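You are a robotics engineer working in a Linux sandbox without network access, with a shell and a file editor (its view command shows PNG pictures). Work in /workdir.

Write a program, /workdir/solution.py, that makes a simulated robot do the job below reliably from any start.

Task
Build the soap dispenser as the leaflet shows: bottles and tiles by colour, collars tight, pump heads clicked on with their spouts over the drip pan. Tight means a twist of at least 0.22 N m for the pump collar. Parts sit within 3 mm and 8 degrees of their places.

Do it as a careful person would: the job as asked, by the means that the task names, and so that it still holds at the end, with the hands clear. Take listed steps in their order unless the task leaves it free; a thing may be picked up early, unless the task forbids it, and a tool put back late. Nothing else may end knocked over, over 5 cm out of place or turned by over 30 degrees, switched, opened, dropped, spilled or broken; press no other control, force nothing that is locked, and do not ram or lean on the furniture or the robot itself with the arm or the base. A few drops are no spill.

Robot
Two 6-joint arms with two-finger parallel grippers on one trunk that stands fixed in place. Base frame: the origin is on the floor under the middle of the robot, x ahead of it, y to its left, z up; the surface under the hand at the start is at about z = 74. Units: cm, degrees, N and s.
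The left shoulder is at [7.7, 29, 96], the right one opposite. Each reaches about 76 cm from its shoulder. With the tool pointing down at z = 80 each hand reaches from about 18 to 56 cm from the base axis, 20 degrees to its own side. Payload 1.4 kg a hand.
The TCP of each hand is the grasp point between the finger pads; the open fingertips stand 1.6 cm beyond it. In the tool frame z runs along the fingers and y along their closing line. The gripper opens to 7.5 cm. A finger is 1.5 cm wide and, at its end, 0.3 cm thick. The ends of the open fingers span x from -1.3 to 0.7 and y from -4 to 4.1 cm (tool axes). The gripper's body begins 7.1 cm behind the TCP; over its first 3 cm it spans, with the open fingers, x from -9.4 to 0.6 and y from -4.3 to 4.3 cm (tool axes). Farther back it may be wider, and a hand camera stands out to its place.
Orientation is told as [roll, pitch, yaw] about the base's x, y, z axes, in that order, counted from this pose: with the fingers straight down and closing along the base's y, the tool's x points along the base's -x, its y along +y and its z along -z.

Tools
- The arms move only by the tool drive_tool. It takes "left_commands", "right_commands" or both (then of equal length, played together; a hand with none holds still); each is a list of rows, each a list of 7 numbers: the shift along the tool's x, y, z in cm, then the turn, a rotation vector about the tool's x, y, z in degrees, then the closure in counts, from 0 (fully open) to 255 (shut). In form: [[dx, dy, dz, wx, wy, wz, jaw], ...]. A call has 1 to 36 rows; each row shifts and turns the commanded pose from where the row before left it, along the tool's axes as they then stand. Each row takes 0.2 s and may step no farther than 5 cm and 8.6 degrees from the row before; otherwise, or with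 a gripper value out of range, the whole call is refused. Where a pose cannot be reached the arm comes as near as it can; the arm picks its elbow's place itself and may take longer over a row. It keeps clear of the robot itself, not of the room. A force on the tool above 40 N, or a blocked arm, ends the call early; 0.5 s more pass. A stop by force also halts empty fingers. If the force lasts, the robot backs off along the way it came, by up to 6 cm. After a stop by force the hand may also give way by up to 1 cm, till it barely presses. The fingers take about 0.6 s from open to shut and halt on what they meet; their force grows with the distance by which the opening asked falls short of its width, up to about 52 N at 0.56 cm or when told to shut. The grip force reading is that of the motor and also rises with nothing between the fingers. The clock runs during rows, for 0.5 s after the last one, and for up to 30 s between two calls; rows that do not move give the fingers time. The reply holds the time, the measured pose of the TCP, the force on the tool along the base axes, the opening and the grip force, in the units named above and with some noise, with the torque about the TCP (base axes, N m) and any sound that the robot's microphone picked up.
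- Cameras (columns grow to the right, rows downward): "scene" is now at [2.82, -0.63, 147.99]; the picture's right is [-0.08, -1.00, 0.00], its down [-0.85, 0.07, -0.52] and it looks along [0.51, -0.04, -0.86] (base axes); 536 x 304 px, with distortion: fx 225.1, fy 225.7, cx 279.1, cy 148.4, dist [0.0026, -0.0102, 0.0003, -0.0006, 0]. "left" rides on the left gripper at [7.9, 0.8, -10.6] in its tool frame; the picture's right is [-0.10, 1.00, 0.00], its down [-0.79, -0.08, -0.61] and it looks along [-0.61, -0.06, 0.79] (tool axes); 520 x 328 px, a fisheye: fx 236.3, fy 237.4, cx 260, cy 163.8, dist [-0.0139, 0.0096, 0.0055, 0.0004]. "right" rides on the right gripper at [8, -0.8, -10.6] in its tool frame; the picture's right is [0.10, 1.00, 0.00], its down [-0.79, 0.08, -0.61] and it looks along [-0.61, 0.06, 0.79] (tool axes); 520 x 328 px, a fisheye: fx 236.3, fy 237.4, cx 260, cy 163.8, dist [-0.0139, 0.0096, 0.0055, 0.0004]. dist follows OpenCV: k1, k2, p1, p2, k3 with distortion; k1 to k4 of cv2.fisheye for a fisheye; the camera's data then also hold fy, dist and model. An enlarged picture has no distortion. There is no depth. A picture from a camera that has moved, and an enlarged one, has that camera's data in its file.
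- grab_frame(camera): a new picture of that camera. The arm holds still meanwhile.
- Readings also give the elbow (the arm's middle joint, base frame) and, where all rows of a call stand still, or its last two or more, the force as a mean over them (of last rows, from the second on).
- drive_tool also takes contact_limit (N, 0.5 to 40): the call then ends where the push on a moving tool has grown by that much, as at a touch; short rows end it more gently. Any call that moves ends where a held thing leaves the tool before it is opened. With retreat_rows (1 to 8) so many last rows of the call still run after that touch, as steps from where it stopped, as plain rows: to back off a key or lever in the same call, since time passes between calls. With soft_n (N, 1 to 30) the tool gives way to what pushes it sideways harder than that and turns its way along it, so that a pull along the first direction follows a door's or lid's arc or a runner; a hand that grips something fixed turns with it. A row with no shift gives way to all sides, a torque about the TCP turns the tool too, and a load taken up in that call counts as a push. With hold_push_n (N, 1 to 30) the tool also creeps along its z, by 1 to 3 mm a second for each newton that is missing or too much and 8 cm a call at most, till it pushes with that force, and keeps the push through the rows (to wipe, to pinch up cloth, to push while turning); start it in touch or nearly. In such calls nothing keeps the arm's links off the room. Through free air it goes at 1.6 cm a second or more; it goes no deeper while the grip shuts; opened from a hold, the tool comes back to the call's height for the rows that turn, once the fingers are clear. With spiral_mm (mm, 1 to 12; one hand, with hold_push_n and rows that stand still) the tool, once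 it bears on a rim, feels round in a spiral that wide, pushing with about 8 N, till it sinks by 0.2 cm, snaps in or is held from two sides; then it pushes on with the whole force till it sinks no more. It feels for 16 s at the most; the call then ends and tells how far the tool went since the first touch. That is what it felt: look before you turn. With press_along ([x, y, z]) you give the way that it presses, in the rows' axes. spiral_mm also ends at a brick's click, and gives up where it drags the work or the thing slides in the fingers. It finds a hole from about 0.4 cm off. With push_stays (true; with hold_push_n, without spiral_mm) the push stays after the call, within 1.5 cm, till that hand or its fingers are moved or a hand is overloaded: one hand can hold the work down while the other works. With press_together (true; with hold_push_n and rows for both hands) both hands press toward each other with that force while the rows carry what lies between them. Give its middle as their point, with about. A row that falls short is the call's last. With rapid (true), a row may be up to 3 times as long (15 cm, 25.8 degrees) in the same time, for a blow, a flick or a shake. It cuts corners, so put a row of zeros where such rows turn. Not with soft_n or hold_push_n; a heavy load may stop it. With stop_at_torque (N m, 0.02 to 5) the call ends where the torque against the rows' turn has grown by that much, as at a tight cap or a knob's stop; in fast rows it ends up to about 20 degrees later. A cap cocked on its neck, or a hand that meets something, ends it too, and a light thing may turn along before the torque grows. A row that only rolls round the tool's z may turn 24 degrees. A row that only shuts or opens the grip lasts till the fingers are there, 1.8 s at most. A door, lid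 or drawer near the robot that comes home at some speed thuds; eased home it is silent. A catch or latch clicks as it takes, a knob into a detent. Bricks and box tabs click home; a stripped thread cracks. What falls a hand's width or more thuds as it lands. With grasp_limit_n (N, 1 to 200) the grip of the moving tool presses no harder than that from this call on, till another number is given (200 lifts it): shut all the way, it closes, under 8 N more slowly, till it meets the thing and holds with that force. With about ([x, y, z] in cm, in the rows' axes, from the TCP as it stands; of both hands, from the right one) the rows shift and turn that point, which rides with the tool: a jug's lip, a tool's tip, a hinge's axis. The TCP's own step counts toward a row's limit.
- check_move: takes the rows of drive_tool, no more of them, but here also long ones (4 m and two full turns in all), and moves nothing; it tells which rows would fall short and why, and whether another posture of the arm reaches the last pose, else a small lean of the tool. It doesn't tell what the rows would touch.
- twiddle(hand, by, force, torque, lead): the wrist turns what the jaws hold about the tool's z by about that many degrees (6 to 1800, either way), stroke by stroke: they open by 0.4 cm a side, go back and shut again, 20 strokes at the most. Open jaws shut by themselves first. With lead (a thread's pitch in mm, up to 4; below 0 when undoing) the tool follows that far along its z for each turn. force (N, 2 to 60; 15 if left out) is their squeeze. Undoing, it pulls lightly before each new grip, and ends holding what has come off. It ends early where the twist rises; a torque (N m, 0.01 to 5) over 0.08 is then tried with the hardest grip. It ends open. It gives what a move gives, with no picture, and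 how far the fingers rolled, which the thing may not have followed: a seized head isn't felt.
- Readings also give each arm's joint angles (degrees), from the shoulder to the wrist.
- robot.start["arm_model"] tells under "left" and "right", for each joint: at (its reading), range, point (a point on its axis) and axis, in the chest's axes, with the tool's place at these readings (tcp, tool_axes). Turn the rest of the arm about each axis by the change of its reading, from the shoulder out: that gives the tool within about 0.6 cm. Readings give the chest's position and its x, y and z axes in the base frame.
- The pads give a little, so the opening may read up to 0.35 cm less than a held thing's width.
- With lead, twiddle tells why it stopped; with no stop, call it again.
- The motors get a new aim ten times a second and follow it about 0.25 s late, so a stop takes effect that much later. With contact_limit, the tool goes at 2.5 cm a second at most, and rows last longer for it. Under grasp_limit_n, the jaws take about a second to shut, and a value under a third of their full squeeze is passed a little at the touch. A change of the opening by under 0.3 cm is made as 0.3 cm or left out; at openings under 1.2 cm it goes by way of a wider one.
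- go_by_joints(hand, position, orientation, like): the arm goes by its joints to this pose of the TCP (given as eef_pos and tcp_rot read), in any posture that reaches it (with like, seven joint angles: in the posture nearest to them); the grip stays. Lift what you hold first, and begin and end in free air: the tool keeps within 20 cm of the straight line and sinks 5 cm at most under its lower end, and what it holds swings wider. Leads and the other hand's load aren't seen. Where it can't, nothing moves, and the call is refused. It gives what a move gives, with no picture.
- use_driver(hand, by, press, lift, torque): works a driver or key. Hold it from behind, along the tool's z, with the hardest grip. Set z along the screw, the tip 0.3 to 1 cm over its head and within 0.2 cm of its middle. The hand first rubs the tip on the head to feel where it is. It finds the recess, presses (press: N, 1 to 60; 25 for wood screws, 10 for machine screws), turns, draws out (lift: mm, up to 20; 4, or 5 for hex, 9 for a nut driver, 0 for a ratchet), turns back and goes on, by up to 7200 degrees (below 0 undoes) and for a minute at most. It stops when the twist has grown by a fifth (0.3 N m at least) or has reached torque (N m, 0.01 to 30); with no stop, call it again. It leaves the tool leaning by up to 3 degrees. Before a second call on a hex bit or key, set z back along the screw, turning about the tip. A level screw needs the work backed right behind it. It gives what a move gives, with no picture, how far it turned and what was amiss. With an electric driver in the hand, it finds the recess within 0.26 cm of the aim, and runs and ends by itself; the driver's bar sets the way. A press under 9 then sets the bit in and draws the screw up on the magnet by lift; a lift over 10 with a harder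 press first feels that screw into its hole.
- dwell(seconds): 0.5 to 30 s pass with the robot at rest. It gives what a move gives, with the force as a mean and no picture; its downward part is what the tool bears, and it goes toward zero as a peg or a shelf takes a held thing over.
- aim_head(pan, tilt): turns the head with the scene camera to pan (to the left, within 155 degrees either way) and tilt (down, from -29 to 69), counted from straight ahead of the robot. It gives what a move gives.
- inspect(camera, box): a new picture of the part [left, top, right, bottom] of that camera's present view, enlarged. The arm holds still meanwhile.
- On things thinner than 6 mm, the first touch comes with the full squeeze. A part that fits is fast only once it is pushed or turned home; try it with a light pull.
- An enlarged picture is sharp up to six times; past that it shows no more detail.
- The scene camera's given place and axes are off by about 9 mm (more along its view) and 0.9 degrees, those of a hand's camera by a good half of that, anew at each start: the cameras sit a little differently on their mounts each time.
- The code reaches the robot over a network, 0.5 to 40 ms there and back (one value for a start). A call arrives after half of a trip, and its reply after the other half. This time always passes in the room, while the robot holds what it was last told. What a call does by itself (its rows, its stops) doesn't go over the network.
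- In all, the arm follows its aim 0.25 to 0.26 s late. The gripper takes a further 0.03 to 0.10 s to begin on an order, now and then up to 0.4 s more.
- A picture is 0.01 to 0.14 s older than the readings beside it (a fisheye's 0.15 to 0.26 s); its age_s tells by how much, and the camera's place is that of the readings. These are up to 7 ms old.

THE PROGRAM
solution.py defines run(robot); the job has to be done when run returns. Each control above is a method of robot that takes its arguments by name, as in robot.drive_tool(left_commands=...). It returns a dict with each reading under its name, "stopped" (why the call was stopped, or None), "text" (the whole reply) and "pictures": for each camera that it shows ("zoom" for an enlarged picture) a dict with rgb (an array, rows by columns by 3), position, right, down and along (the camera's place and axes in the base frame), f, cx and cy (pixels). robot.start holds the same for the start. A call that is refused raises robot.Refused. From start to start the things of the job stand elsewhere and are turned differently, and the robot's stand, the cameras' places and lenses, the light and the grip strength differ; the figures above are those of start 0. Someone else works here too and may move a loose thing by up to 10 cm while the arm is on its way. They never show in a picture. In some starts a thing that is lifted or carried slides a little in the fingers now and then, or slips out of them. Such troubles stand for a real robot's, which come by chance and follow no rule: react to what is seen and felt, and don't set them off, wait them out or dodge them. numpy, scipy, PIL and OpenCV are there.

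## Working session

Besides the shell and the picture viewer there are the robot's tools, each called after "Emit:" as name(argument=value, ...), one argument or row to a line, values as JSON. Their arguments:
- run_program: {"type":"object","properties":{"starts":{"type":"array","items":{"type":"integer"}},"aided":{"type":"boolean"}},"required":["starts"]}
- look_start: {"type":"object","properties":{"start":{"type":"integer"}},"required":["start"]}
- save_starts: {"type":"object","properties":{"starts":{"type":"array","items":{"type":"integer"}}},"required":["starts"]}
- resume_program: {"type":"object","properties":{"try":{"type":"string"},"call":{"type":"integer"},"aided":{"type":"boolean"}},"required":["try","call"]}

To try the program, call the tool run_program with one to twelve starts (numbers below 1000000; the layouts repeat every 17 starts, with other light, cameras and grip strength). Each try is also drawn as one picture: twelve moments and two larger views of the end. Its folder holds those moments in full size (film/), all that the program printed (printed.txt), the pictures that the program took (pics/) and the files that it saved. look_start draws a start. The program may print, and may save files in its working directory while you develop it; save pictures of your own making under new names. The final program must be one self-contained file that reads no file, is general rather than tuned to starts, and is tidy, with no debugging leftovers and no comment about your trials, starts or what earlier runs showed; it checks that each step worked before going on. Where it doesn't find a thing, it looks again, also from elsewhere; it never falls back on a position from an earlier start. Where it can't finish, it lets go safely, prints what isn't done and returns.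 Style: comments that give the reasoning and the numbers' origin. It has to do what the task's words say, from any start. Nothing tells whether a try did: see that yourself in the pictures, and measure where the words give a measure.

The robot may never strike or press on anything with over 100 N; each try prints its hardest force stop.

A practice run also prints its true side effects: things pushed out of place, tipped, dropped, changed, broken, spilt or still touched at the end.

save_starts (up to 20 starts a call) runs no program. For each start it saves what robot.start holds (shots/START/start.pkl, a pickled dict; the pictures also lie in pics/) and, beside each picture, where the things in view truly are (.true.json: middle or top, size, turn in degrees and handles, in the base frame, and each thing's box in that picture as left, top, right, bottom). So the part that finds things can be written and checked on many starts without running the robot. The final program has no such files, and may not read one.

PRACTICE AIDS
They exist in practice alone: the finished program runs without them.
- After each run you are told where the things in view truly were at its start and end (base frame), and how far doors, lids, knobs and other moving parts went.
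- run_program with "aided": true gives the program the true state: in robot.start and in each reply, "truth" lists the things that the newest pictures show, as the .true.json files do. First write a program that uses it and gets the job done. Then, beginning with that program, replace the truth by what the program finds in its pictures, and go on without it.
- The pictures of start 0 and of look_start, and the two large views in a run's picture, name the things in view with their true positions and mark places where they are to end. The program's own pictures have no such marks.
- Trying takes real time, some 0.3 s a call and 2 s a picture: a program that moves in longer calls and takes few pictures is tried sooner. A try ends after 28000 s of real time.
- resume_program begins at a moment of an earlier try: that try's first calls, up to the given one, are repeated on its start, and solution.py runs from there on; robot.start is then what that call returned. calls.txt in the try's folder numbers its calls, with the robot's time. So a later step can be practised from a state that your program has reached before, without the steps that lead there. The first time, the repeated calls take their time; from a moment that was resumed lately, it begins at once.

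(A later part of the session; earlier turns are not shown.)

```bash
cd /workdir && ls && wc -l src/*.py && cat mk.sh ck.sh && cat src/geo.py src/vision.py
```

```text
ck.sh
mk.sh
mont.py
pics
runs
shots
solution.py
src
start0
tmp
   21 src/aid.py
   62 src/debug.py
   60 src/explib.py
  148 src/geo.py
  241 src/hand.py
  187 src/job.py
  109 src/model.py
   47 src/parts.py
  325 src/vision.py
 1200 total
#!/bin/sh
cd /workdir; cat src/geo.py src/vision.py src/model.py src/parts.py src/hand.py src/job.py src/debug.py src/aid.py "$@" > solution.py
#!/bin/sh
# ck.sh run n : writes tmp/ck.py with the checkpoint embedded
python3 -c "
import base64;print('import base64\nST = pickle.loads(base64.b64decode(%r))' % base64.b64encode(open('/workdir/runs/$1/ck$2.pkl','rb').read()))" > /workdir/tmp/ck.py
import itertools
import math

import cv2
import numpy as np
from scipy.spatial import ConvexHull


# ----------------------------------------------------------------------------
# Poses (4 x 4 matrices; cm and degrees) and the arm's joints
# ----------------------------------------------------------------------------

DOWN = np.diag([-1.0, 1.0, -1.0])  # the tool's axes at roll, pitch and yaw 0


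def rot(vector):
    """Rotation matrix of a rotation vector."""
    return cv2.Rodrigues(np.radians(np.asarray(vector, float)).reshape(3, 1))[0]


def rotvec(R):
    """Rotation vector of a rotation matrix (or of a stack of them)."""
    w = np.stack([R[..., 2, 1] - R[..., 1, 2], R[..., 0, 2] - R[..., 2, 0], R[..., 1, 0] - R[..., 0, 1]], -1)
    sine = np.linalg.norm(w, axis=-1) + 1e-12
    return w * (np.degrees(np.arctan2(sine, np.trace(R, axis1=-2, axis2=-1) - 1)) / sine)[..., None]


def rpy(roll, pitch, yaw):
    return rot([0, 0, yaw]) @ rot([0, pitch, 0]) @ rot([roll, 0, 0])


def pose(p=(0, 0, 0), R=None):
    T = np.eye(4)
    T[:3, 3] = p
    if R is not None:
        T[:3, :3] = R
    return T


def twist(delta):
    """The pose of a shift and a rotation vector, given as six numbers."""
    return pose(delta[:3], rot(delta[3:]))


def untwist(T):
    return np.concatenate([T[..., :3, 3], rotvec(T[..., :3, :3])], -1)


def lever(arm):
    """Turns a small motion about one point into the same motion about a point arm farther on."""
    A = np.eye(6)
    A[:3, 3:] = np.radians(np.cross(np.eye(3), arm)).T
    return A


def spin(yaw):
    return pose(R=rot([0, 0, yaw]))


def up(height):
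    return pose((0, 0, height))


inv = np.linalg.inv


def apply(T, points):
    return np.asarray(points, float) @ T[:3, :3].T + T[:3, 3]


def tool(p, yaw=0.0, tilt=0.0):
    """A tool pose with a level closing line; tilt swings the fingers from down toward ahead."""
    return pose(p, rpy(0, -tilt, yaw) @ DOWN)


def between(A, B, share):
    """The pose that share of the way from A to B."""
    return pose(A[:3, 3] + share * (B[:3, 3] - A[:3, 3]),
                A[:3, :3] @ rot(share * rotvec(A[:3, :3].T @ B[:3, :3])))


def apart(A, B):
    """Distance and angle between two poses."""
    return np.linalg.norm(A[:3, 3] - B[:3, 3]), np.linalg.norm(rotvec(A[:3, :3].T @ B[:3, :3]))


def yaw_of(T):
    return math.degrees(math.atan2(T[1, 0] - T[0, 1], T[0, 0] + T[1, 1]))


def lean_of(T):
    return math.degrees(math.acos(min(1.0, T[2, 2])))


class Chain:
    """The six joints of an arm. Every method takes one posture or a stack of them."""
    JOINTS = [0, 1, 3, 4, 5, 6]  # the third of the seven readings is a joint that this arm lacks

    def __init__(self, model, chest):
        at, self.range, point, axis = (np.array(model[key], float)[self.JOINTS]
                                       for key in ('at', 'range', 'point', 'axis'))
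        self.at, self.point = at, apply(chest, point)
        self.axis = axis @ chest[:3, :3].T / np.linalg.norm(axis, axis=1)[:, None]
        self.skew = np.array([np.cross(np.eye(3), a) for a in self.axis])
        u, _, vt = np.linalg.svd(np.array(model['tool_axes'], float).T)
        self.home = chest @ pose(model['tcp'], u @ vt)

    def frames(self, q):
        """The tool's pose, a point on each joint's axis, and those axes."""
        angles = np.radians(q - self.at)[..., None, None]
        turns = np.eye(3) + np.sin(angles) * self.skew + (1 - np.cos(angles)) * (self.skew @ self.skew)
        links = np.zeros((*turns.shape[:-2], 4, 4))
        links[..., :3, :3], links[..., 3, 3] = turns, 1
        links[..., :3, 3] = self.point - (turns @ self.point[..., None])[..., 0]
        for j in range(1, 6):
            links[..., j, :, :] = links[..., j - 1, :, :] @ links[..., j, :, :]
        points, axes = ((links[..., :3, :3] @ v[..., None])[..., 0] for v in (self.point, self.axis))
        return links[..., 5, :, :] @ self.home, points + links[..., :3, 3], axes

    def fk(self, q):
        return self.frames(q)[0]

    def jacobian(self, q):
        """The tool's pose, and its shift and turn (base axes) per degree of each joint."""
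        T, points, axes = self.frames(q)
        shifts = np.radians(np.cross(axes, T[..., None, :3, 3] - points))
        return T, np.concatenate([shifts, axes], -1).swapaxes(-1, -2)

    def ik(self, T, q=None, steps=25):
        """The posture that reaches T (from q, or from a middling one), and by how much it misses."""
        if q is None:
            q = np.broadcast_to([0, 40, 70, 40, 90, 0.0], (*T.shape[:-2], 6)).copy()
            q[..., 0] = -np.degrees(np.arctan2(T[..., 1, 3] - self.point[0, 1], T[..., 0, 3] - self.point[0, 0]))
            yaw = np.degrees(np.arctan2(-T[..., 0, 1], T[..., 1, 1]))
            q[..., 5] = np.clip((q[..., 0] + yaw + 180) % 360 - 180, -110, 110)
        weight = np.array([1, 1, 1, 0.3, 0.3, 0.3])  # a degree counts as 3 mm
        for _ in range(steps):
            F, J = self.jacobian(q)
            e = weight * np.concatenate([T[..., :3, 3] - F[..., :3, 3],
                                         rotvec(T[..., :3, :3] @ F[..., :3, :3].swapaxes(-1, -2))], -1)
            miss = np.linalg.norm(e, axis=-1)
            if miss.max() < 1e-3:
                break
            Jt = J.swapaxes(-1, -2) * weight
            dq = np.linalg.solve(Jt @ Jt.swapaxes(-1, -2) + 2e-4 * np.eye(6), Jt @ e[..., None])[..., 0]
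            dq *= np.minimum(1, 20 / (np.abs(dq).max(-1, keepdims=True) + 1e-9))
            q = np.clip(q + dq, *self.range.T)
        return q, miss


# ----------------------------------------------------------------------------
# Seeing: solids are projected into pictures and moved until their outlines fit
# ----------------------------------------------------------------------------

# Typical colours (RGB). Only ratios across an edge are used, so exposure and colour cast drop
# out. None stands for a look that cannot be foretold (mirrors, holes, the room).
PAINTS = dict(other=None, chrome=None, mat=(140, 102, 74), table=(165, 158, 136),
              marble=(190, 188, 180), dark=(56, 56, 58), green=(55, 150, 80), pink=(225, 135, 175),
              orange=(230, 130, 48), white=(205, 205, 205), wood=(205, 172, 110),
              steel=(165, 165, 165))
COLOURS = ('green', 'pink', 'orange')
PAINT = {name: i for i, name in enumerate(PAINTS)}
# How much a surface's brightness and its two colour ratios vary with shading (logarithms).
SHADING = np.array([0.35, 0.09, 0.09])


def tint(rgb):
    """Brightness, red/green and blue/green as logarithms; the 12 calms the grain in the dark."""
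    c = np.log(np.asarray(rgb, np.float32) + 12)
    return np.stack([c.mean(-1), c[..., 0] - c[..., 1], c[..., 2] - c[..., 1]], -1)


TINTS = np.array([tint(c) if c else [np.nan] * 3 for c in PAINTS.values()])


class Solid:
    """A convex solid, with points spread along its edges. A mute one only hides things."""

    def __init__(self, corners, paint, mute=False, spacing=0.25):
        self.corners = np.asarray(corners, float)
        self.paint, self.mute = PAINT[paint], mute
        hull = ConvexHull(self.corners)
        faces = hull.equations
        self.planes = np.unique(faces.round(6), axis=0)
        self.box = np.array(list(itertools.product(*zip(self.corners.min(0), self.corners.max(0)))))
        self.middle = self.box.mean(0)
        self.radius = np.linalg.norm(self.corners - self.middle, axis=1).max()
        f, k = np.nonzero(hull.neighbors > np.arange(len(faces))[:, None])
        g = hull.neighbors[f, k]
        bent = (faces[f, :3] * faces[g, :3]).sum(1) < 0.99999
        f, g, k = f[bent], g[bent], k[bent]
        a, b = hull.simplices[f, (k + 1) % 3], hull.simplices[f, (k + 2) % 3]
        length = np.linalg.norm(self.corners[b] - self.corners[a], axis=1)
        count = np.maximum(1, (length / spacing).round().astype(int))
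        edge = np.repeat(np.arange(len(a)), count)
        self.share = (np.concatenate([np.arange(n) for n in count]) + 0.5) / count[edge]
        self.ends = a[edge], b[edge]
        step = self.corners[b[edge]] - self.corners[a[edge]]
        self.points = self.corners[a[edge]] + self.share[:, None] * step
        self.tangents = step / length[edge, None]
        self.lengths = (length / count)[edge]
        self.normals = faces[f[edge], :3], faces[g[edge], :3]
        self.sharp = (self.normals[0] * self.normals[1]).sum(1) < 0.6

    def hit(self, eye, rays):
        """How far along each unit ray the solid is met (inf for a miss)."""
        depth = np.full(len(rays), np.inf)
        to = self.middle - eye
        near = np.nonzero(to @ to - np.maximum(rays @ to, 0) ** 2 < self.radius ** 2)[0]
        if len(near):
            slope = rays[near] @ self.planes[:, :3].T
            slope[np.abs(slope) < 1e-9] = 1e-9
            t = -(self.planes[:, :3] @ eye + self.planes[:, 3]) / slope
            enter = np.where(slope < 0, t, -np.inf).max(1)
            leave = np.where(slope > 0, t, np.inf).min(1)
            depth[near] = np.where((enter < leave) & (enter > 0), enter, np.inf)
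        return depth

    def distance(self, points):
        """How far the points lie outside the solid (somewhat more off its edges)."""
        return (points @ self.planes[:, :3].T + self.planes[:, 3]).max(-1)


def clearance(points, bodies, enough=2.0):
    """For each set of points (sets x points x 3): its distance from the bodies, up to enough."""
    flat = points.reshape(-1, 3)
    gap = np.full(len(flat), enough)
    for solids, T in bodies:
        corners = apply(T, np.vstack([s.box for s in solids]))
        near = np.nonzero(((flat > corners.min(0) - enough) & (flat < corners.max(0) + enough)).all(1))[0]
        local = apply(inv(T), flat[near])
        for s in solids if len(near) else ():
            close = ((local > s.box[0] - enough) & (local < s.box[-1] + enough)).all(1)
            gap[near[close]] = np.minimum(gap[near[close]], s.distance(local[close]))
    return gap.reshape(points.shape[:-1]).min(-1)


def cast(bodies, eye, rays):
    """Distance to, paint of and number of the first body (solids, pose) along each ray."""
    depth = np.full(len(rays), np.inf)
    paint, owner = np.zeros(len(rays), int), np.full(len(rays), -1)
    for n, (solids, T) in enumerate(bodies):
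        local_eye, local_rays = apply(inv(T), eye), rays @ T[:3, :3]
        for solid in solids:
            d = solid.hit(local_eye, local_rays)
            first = d < depth
            depth[first], paint[first], owner[first] = d[first], solid.paint, n
    return depth, paint, owner


class View:
    """A picture with its lens; T is the camera's pose (x right, y down, z along the view)."""

    def __init__(self, picture, T=None):
        self.rgb = np.ascontiguousarray(picture['rgb'])
        self.image = cv2.GaussianBlur(self.rgb.astype(np.float32), (0, 0), 0.7)
        u, _, vt = np.linalg.svd(np.array([picture[k] for k in ('right', 'down', 'along')], float).T)
        self.T = pose(picture['position'], u @ vt) if T is None else T
        self.focal = np.array([picture['f'], picture.get('fy', picture['f'])], float)
        self.centre = np.array([picture['cx'], picture['cy']], float) - 0.5  # to pixel middles
        self.fisheye = picture.get('model') == 'fisheye'
        self.dist = np.array(picture.get('dist', np.zeros(5)), float)
        self.size = np.array(self.rgb.shape[1::-1])

    def project(self, points):
        P = apply(inv(self.T), points)
        k = self.dist
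        if self.fisheye:
            r = np.hypot(P[..., 0], P[..., 1]) + 1e-9
            t = np.arctan2(r, P[..., 2])
            t = t * (1 + t ** 2 * (k[0] + t ** 2 * (k[1] + t ** 2 * (k[2] + t ** 2 * k[3]))))
            return P[..., :2] * (t / r)[..., None] * self.focal + self.centre
        x, y = np.moveaxis(P[..., :2] / np.maximum(P[..., 2:], 1e-3), -1, 0)
        r2 = np.minimum(x * x + y * y, 2.5)
        gain = 1 + r2 * (k[0] + r2 * (k[1] + r2 * k[4]))
        xy = np.stack([x * gain + 2 * k[2] * x * y + k[3] * (r2 + 2 * x * x),
                       y * gain + 2 * k[3] * x * y + k[2] * (r2 + 2 * y * y)], -1)
        return xy * self.focal + self.centre

    def rays(self, pixels):
        """Unit directions (base frame) through pixels."""
        xy = (np.asarray(pixels, float).reshape(-1, 2) - self.centre) / self.focal
        k = self.dist
        if self.fisheye:
            t = bent = np.linalg.norm(xy, axis=1) + 1e-9
            for _ in range(8):
                t = bent / (1 + t ** 2 * (k[0] + t ** 2 * (k[1] + t ** 2 * (k[2] + t ** 2 * k[3]))))
            d = np.c_[xy * (np.sin(t) / bent)[:, None], np.cos(t)]
        else:
            if k.any():
                xy = cv2.undistortPoints(xy[:, None], np.eye(3), k)[:, 0]
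            d = np.c_[xy, np.ones(len(xy))]
        return (d / np.linalg.norm(d, axis=1)[:, None]) @ self.T[:3, :3].T

    def shows(self, pixels, margin=3):
        inside = ((pixels > margin) & (pixels < self.size - 1 - margin)).all(-1)
        if self.fisheye:  # the picture is black outside a circle as wide as itself
            inside &= np.linalg.norm(pixels - self.centre, axis=-1) < self.size[0] / 2 - 12
        return inside


def outline(view, bodies, others, creases=False, gap=5.0):
    """The points, about gap pixels apart, at which the bodies should show an edge in the view:
    their rims, and on request the creases between two faces in sight."""
    eye, parts = view.T[:3, 3], []
    for n, (solids, T) in enumerate(bodies):
        local_eye = apply(inv(T), eye)
        for s in solids:
            if s.mute:
                continue
            sight = s.points - local_eye
            a, b = ((normal * sight).sum(1) for normal in s.normals)
            crease = creases & s.sharp & (a < 0) & (b < 0)
            k = np.nonzero((a * b < 0) | crease)[0]
            out = s.normals[0][k] * np.abs(b[k, None]) - s.normals[1][k] * (a * np.sign(b))[k, None]
            parts.append(np.c_[apply(T, s.points[k]), s.tangents[k] @ T[:3, :3].T, out @ T[:3, :3].T,
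                               s.lengths[k], np.tile([s.paint, n], (len(k), 1)), crease[k]])
    rows = np.vstack(parts)
    rows = rows[view.shows(view.project(rows[:, :3]))]
    P, out = rows[:, :3], rows[:, 6:9] / np.linalg.norm(rows[:, 6:9], axis=1)[:, None]
    uv = view.project(P)
    along = (view.project(P + 0.01 * rows[:, 3:6]) - uv) / 0.01
    span = np.linalg.norm(along, axis=1) + 1e-9
    across = np.c_[along[:, 1], -along[:, 0]] / span[:, None]
    across *= np.sign(((view.project(P + 0.01 * out) - uv) * across).sum(1))[:, None]
    # Thin the points out where they crowd in the picture.
    run = np.floor(np.cumsum(np.minimum(span * rows[:, 9] / gap, 1)))
    keep = np.diff(run, prepend=0) > 0
    rows, uv, across = rows[keep], uv[keep], across[keep]
    n = len(rows)
    if n:
        probes = np.vstack([uv - 0.3 * across, uv - 2 * across, uv + 0.7 * across, uv + 2.5 * across])
        depth, paint, owner = (a.reshape(4, n) for a in cast(bodies + others, eye, view.rays(probes)))
        distance = np.linalg.norm(rows[:, :3] - eye, axis=1)
        own = rows[:, 10].astype(int)
        rim = (paint[2] != own) & (depth[2] > distance - 0.25)
        crease = (owner[2] == rows[:, 11]) & (np.abs(depth[[0, 2]] - distance).max(0) < 0.15)
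        keep = ((paint[0] == own) & (paint[1] == own) & (owner[0] == rows[:, 11]) & (paint[2] == paint[3])
                & (depth[0] > distance - 0.6) & np.where(rows[:, 12] > 0, crease, rim))
        rows, uv, across, beyond = rows[keep], uv[keep], across[keep], paint[2][keep]
    else:
        beyond = np.zeros(0, int)
    return dict(points=rows[:, :3], uv=uv, across=across, paint=rows[:, 10].astype(int),
                beyond=beyond, body=rows[:, 11].astype(int), crease=rows[:, 12] > 0)


def edge_marks(view, edges, reach):
    """For each outline point and each pixel step across it (-reach..reach): how well the picture
    shows the expected edge there (0..1), and that edge's exact offset."""
    steps = np.arange(-reach - 3, reach + 4, dtype=np.float32)
    line = edges['uv'][:, None] + steps[:, None] * edges['across'][:, None]
    side = edges['across'][:, None, ::-1] * [1, -1]
    colour = sum(cv2.remap(view.image, (line + k * side).astype(np.float32), None, cv2.INTER_LINEAR,
                           borderMode=cv2.BORDER_REPLICATE) for k in (-1.5, 0, 1.5)) / 3
    slope = np.linalg.norm(colour[:, 2:] - colour[:, :-2], axis=2)
    before, here, after = slope[:, 1:-3], slope[:, 2:-2], slope[:, 3:-1]
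    peak = (here >= before) & (here > after) & view.shows(line[:, 3:-3])
    offset = steps[3:-3] + np.clip(0.5 * (after - before) / (2 * here - before - after + 1e-6), -0.5, 0.5)
    tints = tint(colour)
    inner, outer = tints[:, 1:-5], tints[:, 5:-1]
    expected = TINTS[edges['beyond']] - TINTS[edges['paint']]
    contrast = ((expected / SHADING) ** 2).sum(1)
    known = np.nan_to_num(contrast) > 2
    weights = np.nan_to_num(expected / SHADING ** 2 / np.maximum(contrast, 1e-6)[:, None])
    right_way = np.clip((((outer - inner) * weights[:, None]).sum(2) - 0.1) / 0.35, 0, 1)
    # The inner side should have about the solid's own colour, whatever lies beyond it.
    unlike = np.linalg.norm((np.array([inner, outer]) - TINTS[edges['paint']][:, None]) / [1.3, 0.4, 0.4], axis=3)
    like = np.clip(2 - 1.2 * np.nan_to_num(unlike), 0.15, 1)
    marks = np.clip((here - 4) / 14, 0, 1) * like[0] * np.where(known[:, None], right_way, 0.7)
    # A vivid solid is told by its hue alone, which light and shade on its faces hardly change.
    vivid = np.isin(edges['paint'], [PAINT[c] for c in COLOURS])
    hue = TINTS[edges['paint'][vivid], None, 1:]
    inside, outside = ((x[vivid, :, 1:] * hue).sum(2) / (hue ** 2).sum(2) for x in (inner, outer))
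    marks[vivid] = (np.clip((here[vivid] - 2) / 8, 0, 1) * np.clip((inside - outside - 0.1) / 0.2, 0, 1)
                    * np.clip((inside - 0.25) / 0.2, 0, 1) * np.clip((0.85 - outside) / 0.2, 0, 1))
    # A crease is a fainter step between two shades of the solid's colour.
    crease = edges['crease']
    marks[crease] = (0.8 * np.clip((here - 2) / 6, 0, 1) * like[0] * like[1])[crease]
    return peak * marks, offset


def nudge(delta, pivot):
    """The motion by delta (cm, degrees) in the frame pivot, as a transform of the base frame."""
    return pivot @ twist(delta) @ inv(pivot)


def sensitivity(view, edges, pivot):
    """Pixels that each outline point moves across its edge per unit of nudge."""
    return np.stack([((view.project(apply(nudge(0.01 * unit, pivot), edges['points'])) - edges['uv'])
                      * edges['across']).sum(1) / 0.01 for unit in np.eye(6)], 1)


def spread(sigma):
    return np.diag(np.asarray(sigma, float) ** 2)


class Fit:
    """Moves bodies as one until their outlines lie on the views' edges.

    prior is the covariance of that motion in the frame pivot. Results: motion; cov; support, the
    share of the expected rim that is there; count, the points it rests on; score, to compare fits.
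    """
    PIXEL_ERROR = 2.0  # an edge is good to half a pixel, but the 16 or so points along it err alike

    def __init__(self, views, bodies, others, pivot, prior, small=False, rounds=3, tries=3000):
        # A small part needs its creases too, as a glossy face can look like the background.
        self.caution = 0.008 if small else 0.004
        self.pivot, self.delta, self.cov = pivot, np.zeros(6), prior
        self.support, self.count, self.score = 0.0, 0, 0.0
        self.firmness = np.linalg.inv(prior + 1e-10 * np.eye(6))
        for n in range(rounds):
            moved = [(solids, self.motion @ T) for solids, T in bodies]
            seen = [(v, outline(v, moved, others, small)) for v in views]
            self.seen = seen = [(v, e) for v, e in seen if len(e['uv'])]
            if sum(len(e['uv']) for _, e in seen) < 8:
                self.support, self.count, self.score, self.cov = 0.0, 0, 0.0, prior
                return
            J = np.vstack([sensitivity(v, e, self.motion @ pivot) for v, e in seen])
            scatter = np.percentile(np.sqrt(np.einsum('ij,jk,ik->i', J, prior, J)), 85)
            reach = int(np.clip(3 * scatter + 3, 5, (60, 12, 5)[min(n, 2)]))
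            marks, offsets = (np.vstack(x) for x in zip(*(edge_marks(v, e, reach) for v, e in seen)))
            starts = self.search(J, marks, prior, tries) if n == 0 else [np.zeros(6)]
            widths = (3, 2, 1.4, 1, 1) if n < 2 else (1.2, 1, 0.8, 0.8)
            best = max((self.settle(J, marks, offsets, step, widths) for step in starts),
                       key=lambda result: result[0])
            self.score, step, self.cov, self.found = best
            self.delta = self.delta + step
        rim = ~np.concatenate([e['crease'] for _, e in seen])
        self.support, self.count = self.found[rim].sum() / max(rim.sum(), 1), int(self.found.sum())

    @property
    def motion(self):
        return nudge(self.delta, self.pivot)

    def search(self, J, marks, prior, tries):
        """Good starting motions: random ones are scored, and the best are varied ever less."""
        rng = np.random.default_rng(0)
        some = rng.permutation(len(J))[:300]
        J, marks = J[some].astype(np.float32), marks[some].astype(np.float32)
        reach = marks.shape[1] // 2
        root = np.linalg.cholesky(prior + 1e-10 * np.eye(6))
        # Later rounds vary each direction by about the same number of pixels.
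        stiffness = J.T @ J / len(J)
        pool = np.vstack([np.zeros(6), rng.standard_normal((tries, 6)) @ root.T])
        for width in (max(reach / 8, 2.5), max(reach / 14, 2), 2, 1.5):
            blurred = np.zeros((len(J), 2 * reach + 3), np.float32)
            for k in range(-int(2 * width), int(2 * width) + 1):
                lo, hi = max(0, k), 2 * reach + 1 + min(0, k)
                part = blurred[:, 1 + lo:1 + hi]
                np.maximum(part, marks[:, lo - k:hi - k] * math.exp(-0.5 * (k / width) ** 2), out=part)
            where = np.clip(np.rint(pool.astype(np.float32) @ J.T) + reach + 1, 0, 2 * reach + 2)
            score = blurred[np.arange(len(J)), where.astype(int)].mean(1)
            score -= self.caution * np.einsum('ij,jk,ik->i', pool, self.firmness, pool)
            best = pool[np.argsort(-score)[:40]]
            vary = np.linalg.cholesky(np.linalg.inv(3 * self.firmness + 3 * stiffness / width ** 2))
            pool = np.repeat(best, tries // 80, axis=0)
            pool = np.vstack([best, pool + rng.standard_normal(pool.shape) @ vary.T])
        return [np.zeros(6), *best[[0, 3, 10, 25, 39]]]

    def settle(self, J, marks, offsets, step, widths):
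        """Least squares on the likeliest edge near each point, with ever less tolerance."""
        rows = np.arange(len(J))
        for width in widths:
            miss = offsets - (J @ step)[:, None]
            likely = marks / (1 + (miss / (1.5 * width)) ** 2) ** 2
            pick = likely.argmax(1)
            w = likely[rows, pick]
            scale = 1 / self.PIXEL_ERROR ** 2
            cov = np.linalg.inv(self.firmness + scale * (J.T * w) @ J)
            step = cov @ (scale * (J.T * w) @ offsets[rows, pick] - self.firmness @ self.delta)
        total = self.delta + step
        found = (marks * (np.abs(offsets - (J @ step)[:, None]) < 1.5)).max(1) > 0.2
        return w.mean() - self.caution * total @ self.firmness @ total, step, cov, found
```

```bash
cd /workdir && cat src/model.py src/parts.py
```

```text
# ----------------------------------------------------------------------------
# The kit's shapes (cm), measured in enlarged pictures from many sides
# ----------------------------------------------------------------------------

def block(lo, hi, paint, **more):
    return Solid([(x, y, z) for x in (lo[0], hi[0]) for y in (lo[1], hi[1]) for z in (lo[2], hi[2])],
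                 paint, **more)


def lathe(profile, paint, at=(0, 0), sides=36, **more):
    """An upright round solid through the given (radius, height) pairs."""
    turns = np.arange(sides) * 2 * np.pi / sides
    return Solid([(at[0] + r * math.cos(t), at[1] + r * math.sin(t), z) for r, z in profile for t in turns],
                 paint, **more)


def rod(a, b, radius, paint):
    """A round bar between two points of the x-z plane."""
    a, b = np.array(a, float), np.array(b, float)
    up = np.cross((b - a) / np.linalg.norm(b - a), [0, 1, 0])
    return Solid([p + radius * (math.cos(t) * up + [0, math.sin(t), 0])
                  for p in (a, b) for t in np.arange(16) * np.pi / 8], paint)


def rounded(lo, hi, radius, paint):
    """A block with rounded edges."""
    q = np.radians([0, 30, 60, 90])
    octant = [(math.cos(a) * math.cos(b), math.sin(a) * math.cos(b), math.sin(b)) for a in q for b in q[:3]]
    middle, half = (np.array(hi) + lo) / 2, (np.array(hi) - lo) / 2
    return Solid([middle + np.array([i, j, k]) * (half - radius + radius * np.array(d))
                  for d in octant + [(0, 0, 1)] for i in (-1, 1) for j in (-1, 1) for k in (-1, 1)], paint)


def fence(x, y, half_x, half_y, wall, height, lead):
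    """Four dark walls on the base round a rectangle, with a lead-in along their inner top edge."""
    top = BASE_TOP + height
    section = [(0, BASE_TOP), (wall, BASE_TOP), (wall, top), (lead, top), (0, top - 2 * lead)]
    walls = []
    for s in (-1, 1):
        walls.append([(x + s * (half_x + d), y + e * (half_y + wall), z) for d, z in section for e in (-1, 1)])
        walls.append([(x + e * (half_x + wall), y + s * (half_y + d), z) for d, z in section for e in (-1, 1)])
    return [Solid(corners, 'dark') for corners in walls]


# The kit's frame: origin on the mat under the middle socket, x to the back, y to the left.
BASE_TOP, PITCH, SLOT_X, PAN_X, POST_Y = 1.55, 6.6, -3.8, -7.1, 10.4
SOCKET_Y = (PITCH, 0.0, -PITCH)
MAT_THICKNESS, MAT_LO, MAT_HI = 0.9, (-24.7, -38.7), (7.7, 38.2)
SHOULDER, BOTTLE_TOP = 8.0, 10.6
RACK_AT, RACK_TOP, RACK_PITCH = (3.0, -26.0), 10.6, 5.5

BASE = [rounded((-9.7, -11.62, 0), (3.35, 11.62, BASE_TOP), 0.33, 'marble'),
        *fence(PAN_X, 0, 1.68, 9.08, 0.3, 0.38, 0.1),
        *(wall for y in SOCKET_Y for wall in fence(0, y, 2.35, 2.35, 0.4, 1.4, 0.125)),
        *(wall for y in SOCKET_Y for wall in fence(SLOT_X, y, 0.3, 2.25, 0.3, 0.8, 0.1)),
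        *(lathe([(0.39, BASE_TOP), (0.39, 10.6), (0.24, 10.75)], 'chrome', (0, y), 20)
          for y in (POST_Y, -POST_Y))]
MAT = [block((*MAT_LO, -MAT_THICKNESS), (*MAT_HI, 0), 'mat', spacing=0.6),
       block((-26, -62, -3), (35, 62, -MAT_THICKNESS), 'table', mute=True, spacing=50)]
RACK = [block((-1.55, -9, RACK_TOP - 0.6), (1.55, 9, RACK_TOP), 'wood'),
        *(block((-1.55, y - 0.39, 0), (1.55, y + 0.39, RACK_TOP - 0.6), 'wood') for y in (8.61, -8.61))]
TILE_STAND = [block((x - 0.2, -1.5, 0), (x + 0.2, 1.5, 0.7), 'wood') for x in (-0.6, 0.6)]

# Each part's frame has its origin under its middle and stands as the part does when built in.
# The insert's origin is under its flange; the head's is under its hub, the spout along -x.
DOT = {c: [lathe([(1.2, 0), (1.2, 0.01)], c)] for c in COLOURS}
TILE = {c: [block((-0.25, -2.2, 0), (0.25, 2.2, 2.97), c, spacing=0.12)] for c in COLOURS}
BOTTLE = {c: [rounded((-2.29, -2.29, 0), (2.29, 2.29, SHOULDER - 0.03), 0.5, c),
              lathe([(1.24, SHOULDER - 0.03), (1.24, BOTTLE_TOP - 0.03)], c, spacing=0.12)] for c in COLOURS}
PAN = [block((-1.6, -9, 0), (1.6, 9, 1.5), 'steel')]
YOKE = [block((-2.1, -11.4, 0), (2.1, 11.4, 0.8), 'dark')]
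INSERT = [lathe([(0.08, -9.85), (0.21, -9.55), (0.21, -3.75)], 'white', sides=16),
          lathe([(0.21, -3.75), (0.75, -2.8), (0.75, 0)], 'white', spacing=0.12),
          lathe([(1.17, 0), (1.17, 0.2)], 'white'),
          lathe([(0.6, 0.2), (0.6, 1.6)], 'white', spacing=0.1),
          lathe([(0.35, 1.6), (0.35, 2.95), (0.27, 3.05)], 'white', sides=20, spacing=0.1)]
COLLAR = [lathe([(1.645, 0), (1.645, 1.95), (1.62, 2)], 'chrome', sides=64, spacing=0.12),
          lathe([(0.66, 2), (0.66, 2.01)], 'other')]
HEAD = [lathe([(1.15, 0), (1.15, 1.7), (1.0, 1.85)], 'dark', sides=48, spacing=0.12),
        rod((-1, 0, 1.3), (-4.52, 0, 1.3), 0.285, 'dark'),
        rod((-4.52, 0, 1.3), (-5.18, 0, 0.81), 0.285, 'dark')]


# The hand, in the tool's frame. A finger's sections: z, x of its slanted edge, and the y of its
# inner and outer face counted from its pad.
SECTIONS = [(1.42, -0.6, 0, 0.28), (-1.24, -2.85, 0.06, 0.77), (-3.35, -4.63, 0.2, 1.64), (-5.2, -7.5, 0.4, 2.5)]
FINGERS = [[Solid([(x, side * y, z) for z, back, inner, outer in SECTIONS[k:k + 2]
                   for x in (0.63, back) for y in (inner, outer)], 'dark', spacing=0.15) for k in range(3)]
           + [block((-9.4, min(side * 0.4, side * 3), -6.6), (0.8, max(side * 0.4, side * 3), -5.0), 'dark', mute=True)]
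           for side in (1, -1)]
PALM = [block((-9.4, -4.6, -8.9), (0.9, 4.6, -5.9), 'dark', mute=True)]
WRIST = [lathe([(2.9, -15), (2.9, -8.9)], 'dark', (-4.4, 0), 12, spacing=1.5),
         block((-10, -4.5, -24), (2, 4.5, -15), 'dark', spacing=1.5),
         block((-1.5, -0.9, -12.5), (7, 0.9, -11.3), 'dark', spacing=1.0)]
CAMERA = block((-1.3, -1.3, -2.4), (1.3, 1.3, 0.1), 'dark', spacing=0.8)  # in the camera's own frame
# Points over the hand's surface, too dense for a post to slip between them.
FINGER_SKIN = np.array([(x, y, z) for z in np.arange(1.55, -6.7, -0.5)
                        for back, inner, outer in [[np.interp(-z, -np.array(SECTIONS)[:, 0], column)
                                                    for column in np.array(SECTIONS)[:, 1:].T]]
                        for x in np.linspace(back, 0.63, int((1.8 - back) / 0.6))
                        for y in ((inner, (inner + outer) / 2, outer) if x == back else (outer,))])
BODY_SKIN = np.vstack([[(x, y, -5.9 if abs(y) < 2 else -5.0) for x in np.linspace(-9.4, 0.9, 18) for y in np.linspace(-4.6, 4.6, 16)],
                       PALM[0].points[::4], *(s.points for s in WRIST)])
PAD = np.array([0, 0, 0.7])  # the point between the pads that is put on a part's grip point
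# The plate that carries the arms, and the strip behind the base in which the leaflet stands.
PLATE = [block((-10, -45, 84), (17.5, 45, 90), 'other', mute=True, spacing=50)]
LEAFLET = [block((10, -24, 0), (30, 17, 32), 'other', mute=True, spacing=50)]


# ----------------------------------------------------------------------------
# The parts: how each is gripped and how it goes in
# ----------------------------------------------------------------------------

ROUND = tuple(range(0, 360, 15))


class Kind:
    """shapes: solids by colour. grips: (point, tool's yaw, width, reluctance) in the part's frame.
    turns: the yaws in which it may be built in. entry: how far it goes down into its seat.
    draw: how far it has to be lifted where it lies. squeeze: the grip in N."""

    def __init__(self, name, shapes, grips, turns, entry, draw=1.0, squeeze=30):
        self.name, self.shapes, self.grips, self.turns = name, shapes, grips, turns
        self.entry, self.draw, self.squeeze = entry, draw, squeeze


# The fingertips end about 1 cm under a grip point, which sets the grip points' least heights.
TILES = Kind('tile', TILE, [((0, 0, 2.45), yaw, width, cost) for yaw, width, cost in
                            ((0, 4.4, 0), (180, 4.4, 0), (90, 0.5, 6), (-90, 0.5, 6))], (0,), 0.8)
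PANS = Kind('drip pan', {None: PAN}, [((0, -side * y, 1.6), side * 90, 3.2, cost) for y, cost in ((2.5, 0), (0, 2), (5, 2)) for side in (1, -1)],
            (0, 180), 0.4)
BOTTLES = Kind('bottle', BOTTLE, [((0, 0, 9.5), yaw, 2.5, 0) for yaw in ROUND], (0, 90, 180, 270), 1.4)
YOKES = Kind('yoke', {None: YOKE}, [((0, -side * y, 1.15), side * 90, 4.2, cost) for y, cost in ((3.3, 0), (0, 1), (6.6, 2)) for side in (1, -1)],
             (0, 180), BOTTLE_TOP - SHOULDER, squeeze=45)
INSERTS = Kind('pump insert', {None: INSERT}, [((0, 0, 1.5), yaw, 1.2, 0) for yaw in ROUND], ROUND, 9.85, draw=10.3)
COLLARS = Kind('collar', {None: COLLAR}, [((0, 0, 1.45), yaw, 3.3, 0) for yaw in ROUND], ROUND, 4.2)
HEADS = Kind('pump head', {None: HEAD}, [((0, 0, 1.35), yaw + flip, 2.3, (yaw / 50) ** 2) for yaw in range(-45, 46, 15)
                                         for flip in (0, 180)], (0,), 1.5, squeeze=45)


class Part:
    def __init__(self, kind, colour, T):
        self.kind, self.colour, self.T = kind, colour, T
        self.solids = kind.shapes[colour]
        self.name = f'{colour} {kind.name}' if colour else kind.name
        self.built = False
        corners = np.vstack([s.box for s in self.solids])
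        self.middle = (corners.min(0) + corners.max(0)) / 2
        self.size = max(4.5, 1.1 * np.linalg.norm(corners - self.middle, axis=1).max())
        self.keyed = 0 if kind in (INSERTS, COLLARS, HEADS) else corners[:, 1].max()

    @property
    def body(self):
        return self.solids, self.T
```

```bash
cd /workdir && cat src/hand.py
```

```text
# ----------------------------------------------------------------------------
# One arm with its gripper and camera
# ----------------------------------------------------------------------------

class Trouble(Exception):
    """A step did not go as meant."""


# The readings miss the hand's true pose by up to a centimetre and several degrees. A Kalman filter
# learns the causes from what the hand's camera sees. Its state, six numbers each: the joints' zero
# errors, their sag under the arm's weight, half their play, a rest that changes from place to place
# (all in degrees), and the pose of the arm's foot in the frame in which the kit was first seen.
ZERO, SAG, PLAY, REST, FOOT = (slice(6 * k, 6 * k + 6) for k in range(5))
USUAL_ERRORS = np.r_[np.zeros(6), 0, -0.3, -0.3, -1.1, -2.6, 0, 0.2, 0.12, 0.12, 0.12, 0.22, 0.38, np.zeros(12)]
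REST_SPREAD = np.array([0.17, 0.17, 0.22, 0.35, 0.35, 0.4])
ERROR_SPREAD = np.r_[0.8, 0.8, 1.2, 2.2, 2.5, 3.2, 0.01, 1, 1, 0.6, 1.3, 0.01,
                     0.1, 0.08, 0.08, 0.08, 0.12, 0.2, REST_SPREAD, 0.9, 0.9, 0.4, 0.2, 0.2, 0.8]
FULL_OPENING = 7.5


def counts(opening):
    return int(round(255 * (1 - min(opening / FULL_OPENING, 1))))


class Hand:
    def __init__(self, robot, name):
        start = robot.start
        self.robot, self.name, self.side = robot, name, 1 if name == 'left' else -1
        self.chain = Chain(start['arm_model'][name],
                           pose(start['chest position'], np.array(start['chest axes']).T))
        self.errors, self.cov = USUAL_ERRORS.copy(), spread(ERROR_SPREAD)
        self.motors = np.array(start[name + '_joint angles'], float)[Chain.JOINTS]
        self.slack = np.zeros(6)  # where each joint stands in its play, from -1 to 1
        self.jaw = 0
        self.held = None
        self.take(start)
        self.aim, self.lead = self.motors, self.slack  # the same two, as last commanded
        self.mount = inv(self.reading) @ View(start['pictures'][name]).T

    # -- where the hand is

    def take(self, reply, by_way_of=()):
        """Takes in the readings after a move that went through the given motor angles."""
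        self.reply = reply
        self.reading = pose(reply[self.name + '_eef_pos'], rpy(*reply[self.name + '_tcp_rot']) @ DOWN)
        self.width = reply[self.name + '_width']
        self.force = np.array(reply.get(self.name + '_mean force', reply[self.name + '_contact_force']))
        before = self.motors
        now = self.chain.ik(self.reading, np.array(reply[self.name + '_joint angles'], float)[Chain.JOINTS])[0]
        for q in (*by_way_of, now):
            self.slack = np.clip(self.slack + (q - self.motors) / self.play, -1, 1)
            self.motors = q
        # The rest fades over some 25 degrees of joint travel; a little of it is new at each move.
        fade = np.ones(len(self.errors))
        fade[REST] = math.exp(-0.015 - np.linalg.norm(now - before) / 25)
        self.errors *= fade
        self.cov = self.cov * np.outer(fade, fade) + np.diag((1 - fade ** 2) * ERROR_SPREAD ** 2)

    @property
    def play(self):
        return np.maximum(self.errors[PLAY], 0.02)

    def levers(self, q):
        """The leverage of the hand's weight on each joint, as a share of the most it can be."""
        T, points, axes = self.chain.frames(q)
        weight = (T @ [-4.4, 0, -12, 1])[..., None, :3]
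        weight = weight + np.array([0.5, 0.5, 0.5, 0, 0, 0])[:, None] * (points[..., 3:4, :] - weight)
        return np.cross(axes, weight - points)[..., 2] / [30, 30, 25, 10, 10, 5]

    def bias(self, q):
        return self.errors[ZERO] + self.errors[REST] + self.errors[SAG] * self.levers(q)

    @property
    def joints(self):
        """The joints' true angles."""
        return self.motors + self.bias(self.motors) - self.play * self.slack

    @property
    def aimed(self):
        """The joints' true angles if they followed their command exactly."""
        return self.aim + self.bias(self.aim) - self.play * self.lead

    def poses(self, joints):
        return twist(self.errors[FOOT]) @ self.chain.fk(joints)

    @property
    def pose(self):
        return self.poses(self.joints)

    def solve(self, T, near=None):
        """Joint angles for true poses, and how much room they leave (below 0: out of reach).

        Room is the least distance from a joint's stop. The elbow is straight at about 14 degrees,
        where the hand cannot be steered outward; it counts as stopped at 22, and at 146, past
        which the robot refuses to fold it."""
        q, miss = self.chain.ik(inv(twist(self.errors[FOOT])) @ T, near)
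        motors = q - self.bias(q)
        low, high = self.chain.range.T.copy()
        low[2], high[2] = 22, 146
        return q, np.where(miss < 0.02, np.minimum(motors - low, high - motors).min(-1), -1 - miss)

    def points(self, width):
        """Points all over the hand at that opening (tool frame), to keep off other things."""
        return np.vstack([*(FINGER_SKIN * (1, side, 1) + (0, side * width / 2, 0) for side in (1, -1)),
                          BODY_SKIN, apply(self.mount, CAMERA.points)])

    def bodies(self, T):
        """The gripper as bodies, for the tool at T."""
        return [(finger, T @ pose((0, side * self.width / 2, 0))) for side, finger in zip((1, -1), FINGERS)
                ] + [(PALM, T)]

    # -- moving

    def drive(self, path, still=1, trim=0.0, **options):
        """Drives through the true joint angles of path, a row each, then stands for some rows.

        Each joint is led across its play where it turns round. The robot makes up for most of
        its last miss by itself; trim is a further share of it, for moves in free air."""
        for first in range(0, max(len(path), 1), 30):
            stretch = path[first:first + 30]
            joints, slack, motors = self.aimed, self.lead, []
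            origin = self.aim + trim * np.clip(self.motors - self.aim, -0.6, 0.6) * (len(stretch) > 0)
            for q in stretch:
                moves = np.abs(q - joints) > np.where((q - joints) * slack > 0, 0, 0.04)
                joints, slack = np.where(moves, q, joints), np.where(moves, np.sign(q - joints), slack)
                motors.append(joints - self.bias(joints - self.errors[ZERO]) + self.play * slack)
            stations = self.chain.fk(np.array([origin, *motors]))
            steps = [*untwist(inv(stations[:-1]) @ stations[1:])]
            steps += [np.zeros(6)] * (still if first + 30 >= len(path) else 0)
            try:
                reply = self.robot.drive_tool(**{self.name + '_commands': [
                    [*map(float, step), self.jaw] for step in steps]}, **options)
            except self.robot.Refused as why:
                raise Trouble(f'a move was refused ({why})')
            whole = not reply['stopped'] and not any('as far as the arm can' in key for key in reply)
            self.take(reply, motors[:-1] if whole else ())
            self.aim, self.lead = ([origin, *motors][-1], slack) if whole else (self.motors, self.slack)
            trace(self, stations[-1], len(steps), options)  #DBG
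            if not whole:
                return False
        return True

    def line(self, T, pace=2.5):
        """Joint angles along the straight way to T, about pace cm or twice as many degrees apart."""
        start = self.poses(self.aimed)
        distance, angle = apart(start, T)
        count = max(1, math.ceil(max(distance, angle / 2) / pace))
        path, room = self.solve(np.array([between(start, T, k / count) for k in range(1, count + 1)]),
                                np.tile(self.joints, (count, 1)))
        if room.min() < -1.5:
            raise Trouble('a pose is out of reach')
        return path

    def move(self, T, pace=2.5, **options):
        return self.drive(self.line(T, pace), **options)

    def lift(self, height, pace=1.0, still=2, **options):
        """Moves straight up (or down) from where the hand is aimed."""
        return self.move(up(height) @ self.poses(self.aimed), pace, still=still, **options)

    def approach(self, T):
        """Comes down to T from 1.2 cm above with a run-up in every joint, so that friction and
        play always stand the same way, and as they will on the way farther down."""
        path = self.line(up(1.2) @ T)
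        down = self.solve(np.array([up(h) @ T for h in (1.2, 0.7, 0.3, 0)]), np.tile(path[-1], (4, 1)))[0]
        travel = down[0] - down[-1]
        run_up = np.maximum([0.6, 0.6, 0.6, 0.8, 1.0, 1.5] - np.abs(travel), 0) * np.where(travel > -0.02, 1, -1)
        if not self.drive([*path[:-1], *(down + np.outer([1, 0.5, 0.15, 0], run_up))], still=2, trim=0.15):
            raise Trouble('the arm was stopped: ' + str(self.reply['stopped']))

    def set_jaws(self, opening, **options):
        self.jaw = counts(opening)
        self.drive([], still=2, **options)

    # -- looking

    def look(self, at=None, size=0.0):
        """A picture, and an enlarged one of the ball of that size round the point at."""
        T = self.pose @ self.mount
        views = [View(self.robot.grab_frame(camera=self.name)['pictures'][self.name], T)]
        if at is not None:
            middle = views[0].project(at)
            half = np.clip(views[0].focal[0] * size / np.linalg.norm(at - T[:3, 3]), 45, 130)
            low = np.clip(middle - half, 0, views[0].size - 2 * half)
            box = [*map(float, low), *map(float, low + 2 * half)]
            views.append(View(self.robot.inspect(camera=self.name, box=box)['pictures']['zoom'], T))
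        return views

    def calibrate(self):
        """Finds where the camera sits on the hand from the fingers' outlines at two openings."""
        views, bodies = [], []
        for opening in (2.0, 6.0):
            self.set_jaws(opening)
            self.drive([], still=2)
            views.append(self.look(apply(self.pose, (0, 0, -1)), 4.4)[1])
            bodies.append(self.bodies(np.eye(4)))
        # The task gives the camera's error as some 5 mm and half a degree.
        cov = spread([0.5, 0.5, 0.5, 0.35, 0.35, 0.35])
        for view, fingers in [*zip(views, bodies)]:
            view.T = self.mount
            fit = Fit([view], fingers, [], self.mount, cov)
            note('calibrate', self.name, fit.delta, fit.support, fit=fit)  #DBG
            if fit.support > 0.5:
                self.mount, cov = inv(fit.motion) @ self.mount, fit.cov + spread([0.01] * 6)

    def effects(self):
        """How each of the errors shifts and turns the tool (base axes)."""
        T, J = self.chain.jacobian(self.joints)
        return np.hstack([J, J * self.levers(self.motors), -J * self.slack, J, lever(T[:3, 3])])

    def doubt(self, point):
        """The covariance of the hand's pose, as a motion about that point."""
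        H = lever(point - self.pose[:3, 3]) @ self.effects()
        return H @ self.cov @ H.T

    def locate(self, views, known, others, learn=True):
        """Finds the tool's true pose from the known bodies in the views, and sets the views right.

        Under a load the arm gives in ways that say nothing of its errors: then learn is False."""
        T, H = self.pose, self.effects()
        for more in (0 if learn else 2, 12):  # a second try allows for a larger error
            cov = self.cov.copy()
            cov[REST, REST] += more * spread(REST_SPREAD)
            prior = H @ cov @ H.T + spread([0.01] * 3 + [0.04] * 3)
            fit = self.sight = Fit(views, known, others, pose(T[:3, 3]), prior)
            note('locate', self.name, -fit.delta, 'sd', np.sqrt(np.diag(prior))[:3], np.sqrt(np.diag(fit.cov))[:3], round(fit.support, 2), fit.count, fit=fit)  #DBG
            if fit.support > 0.6:
                break
        if fit.support < 0.45 or fit.count < 25:
            return None
        T = inv(fit.motion) @ T
        if learn:
            gain = cov @ H.T @ inv(prior)
            self.errors -= gain @ fit.delta
            self.cov = cov - gain @ (prior - fit.cov) @ gain.T
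            self.errors[FOOT] = untwist(T @ inv(self.chain.fk(self.joints)))  # what the linear step left
        for view in views:
            view.T = T @ self.mount
        return T
```

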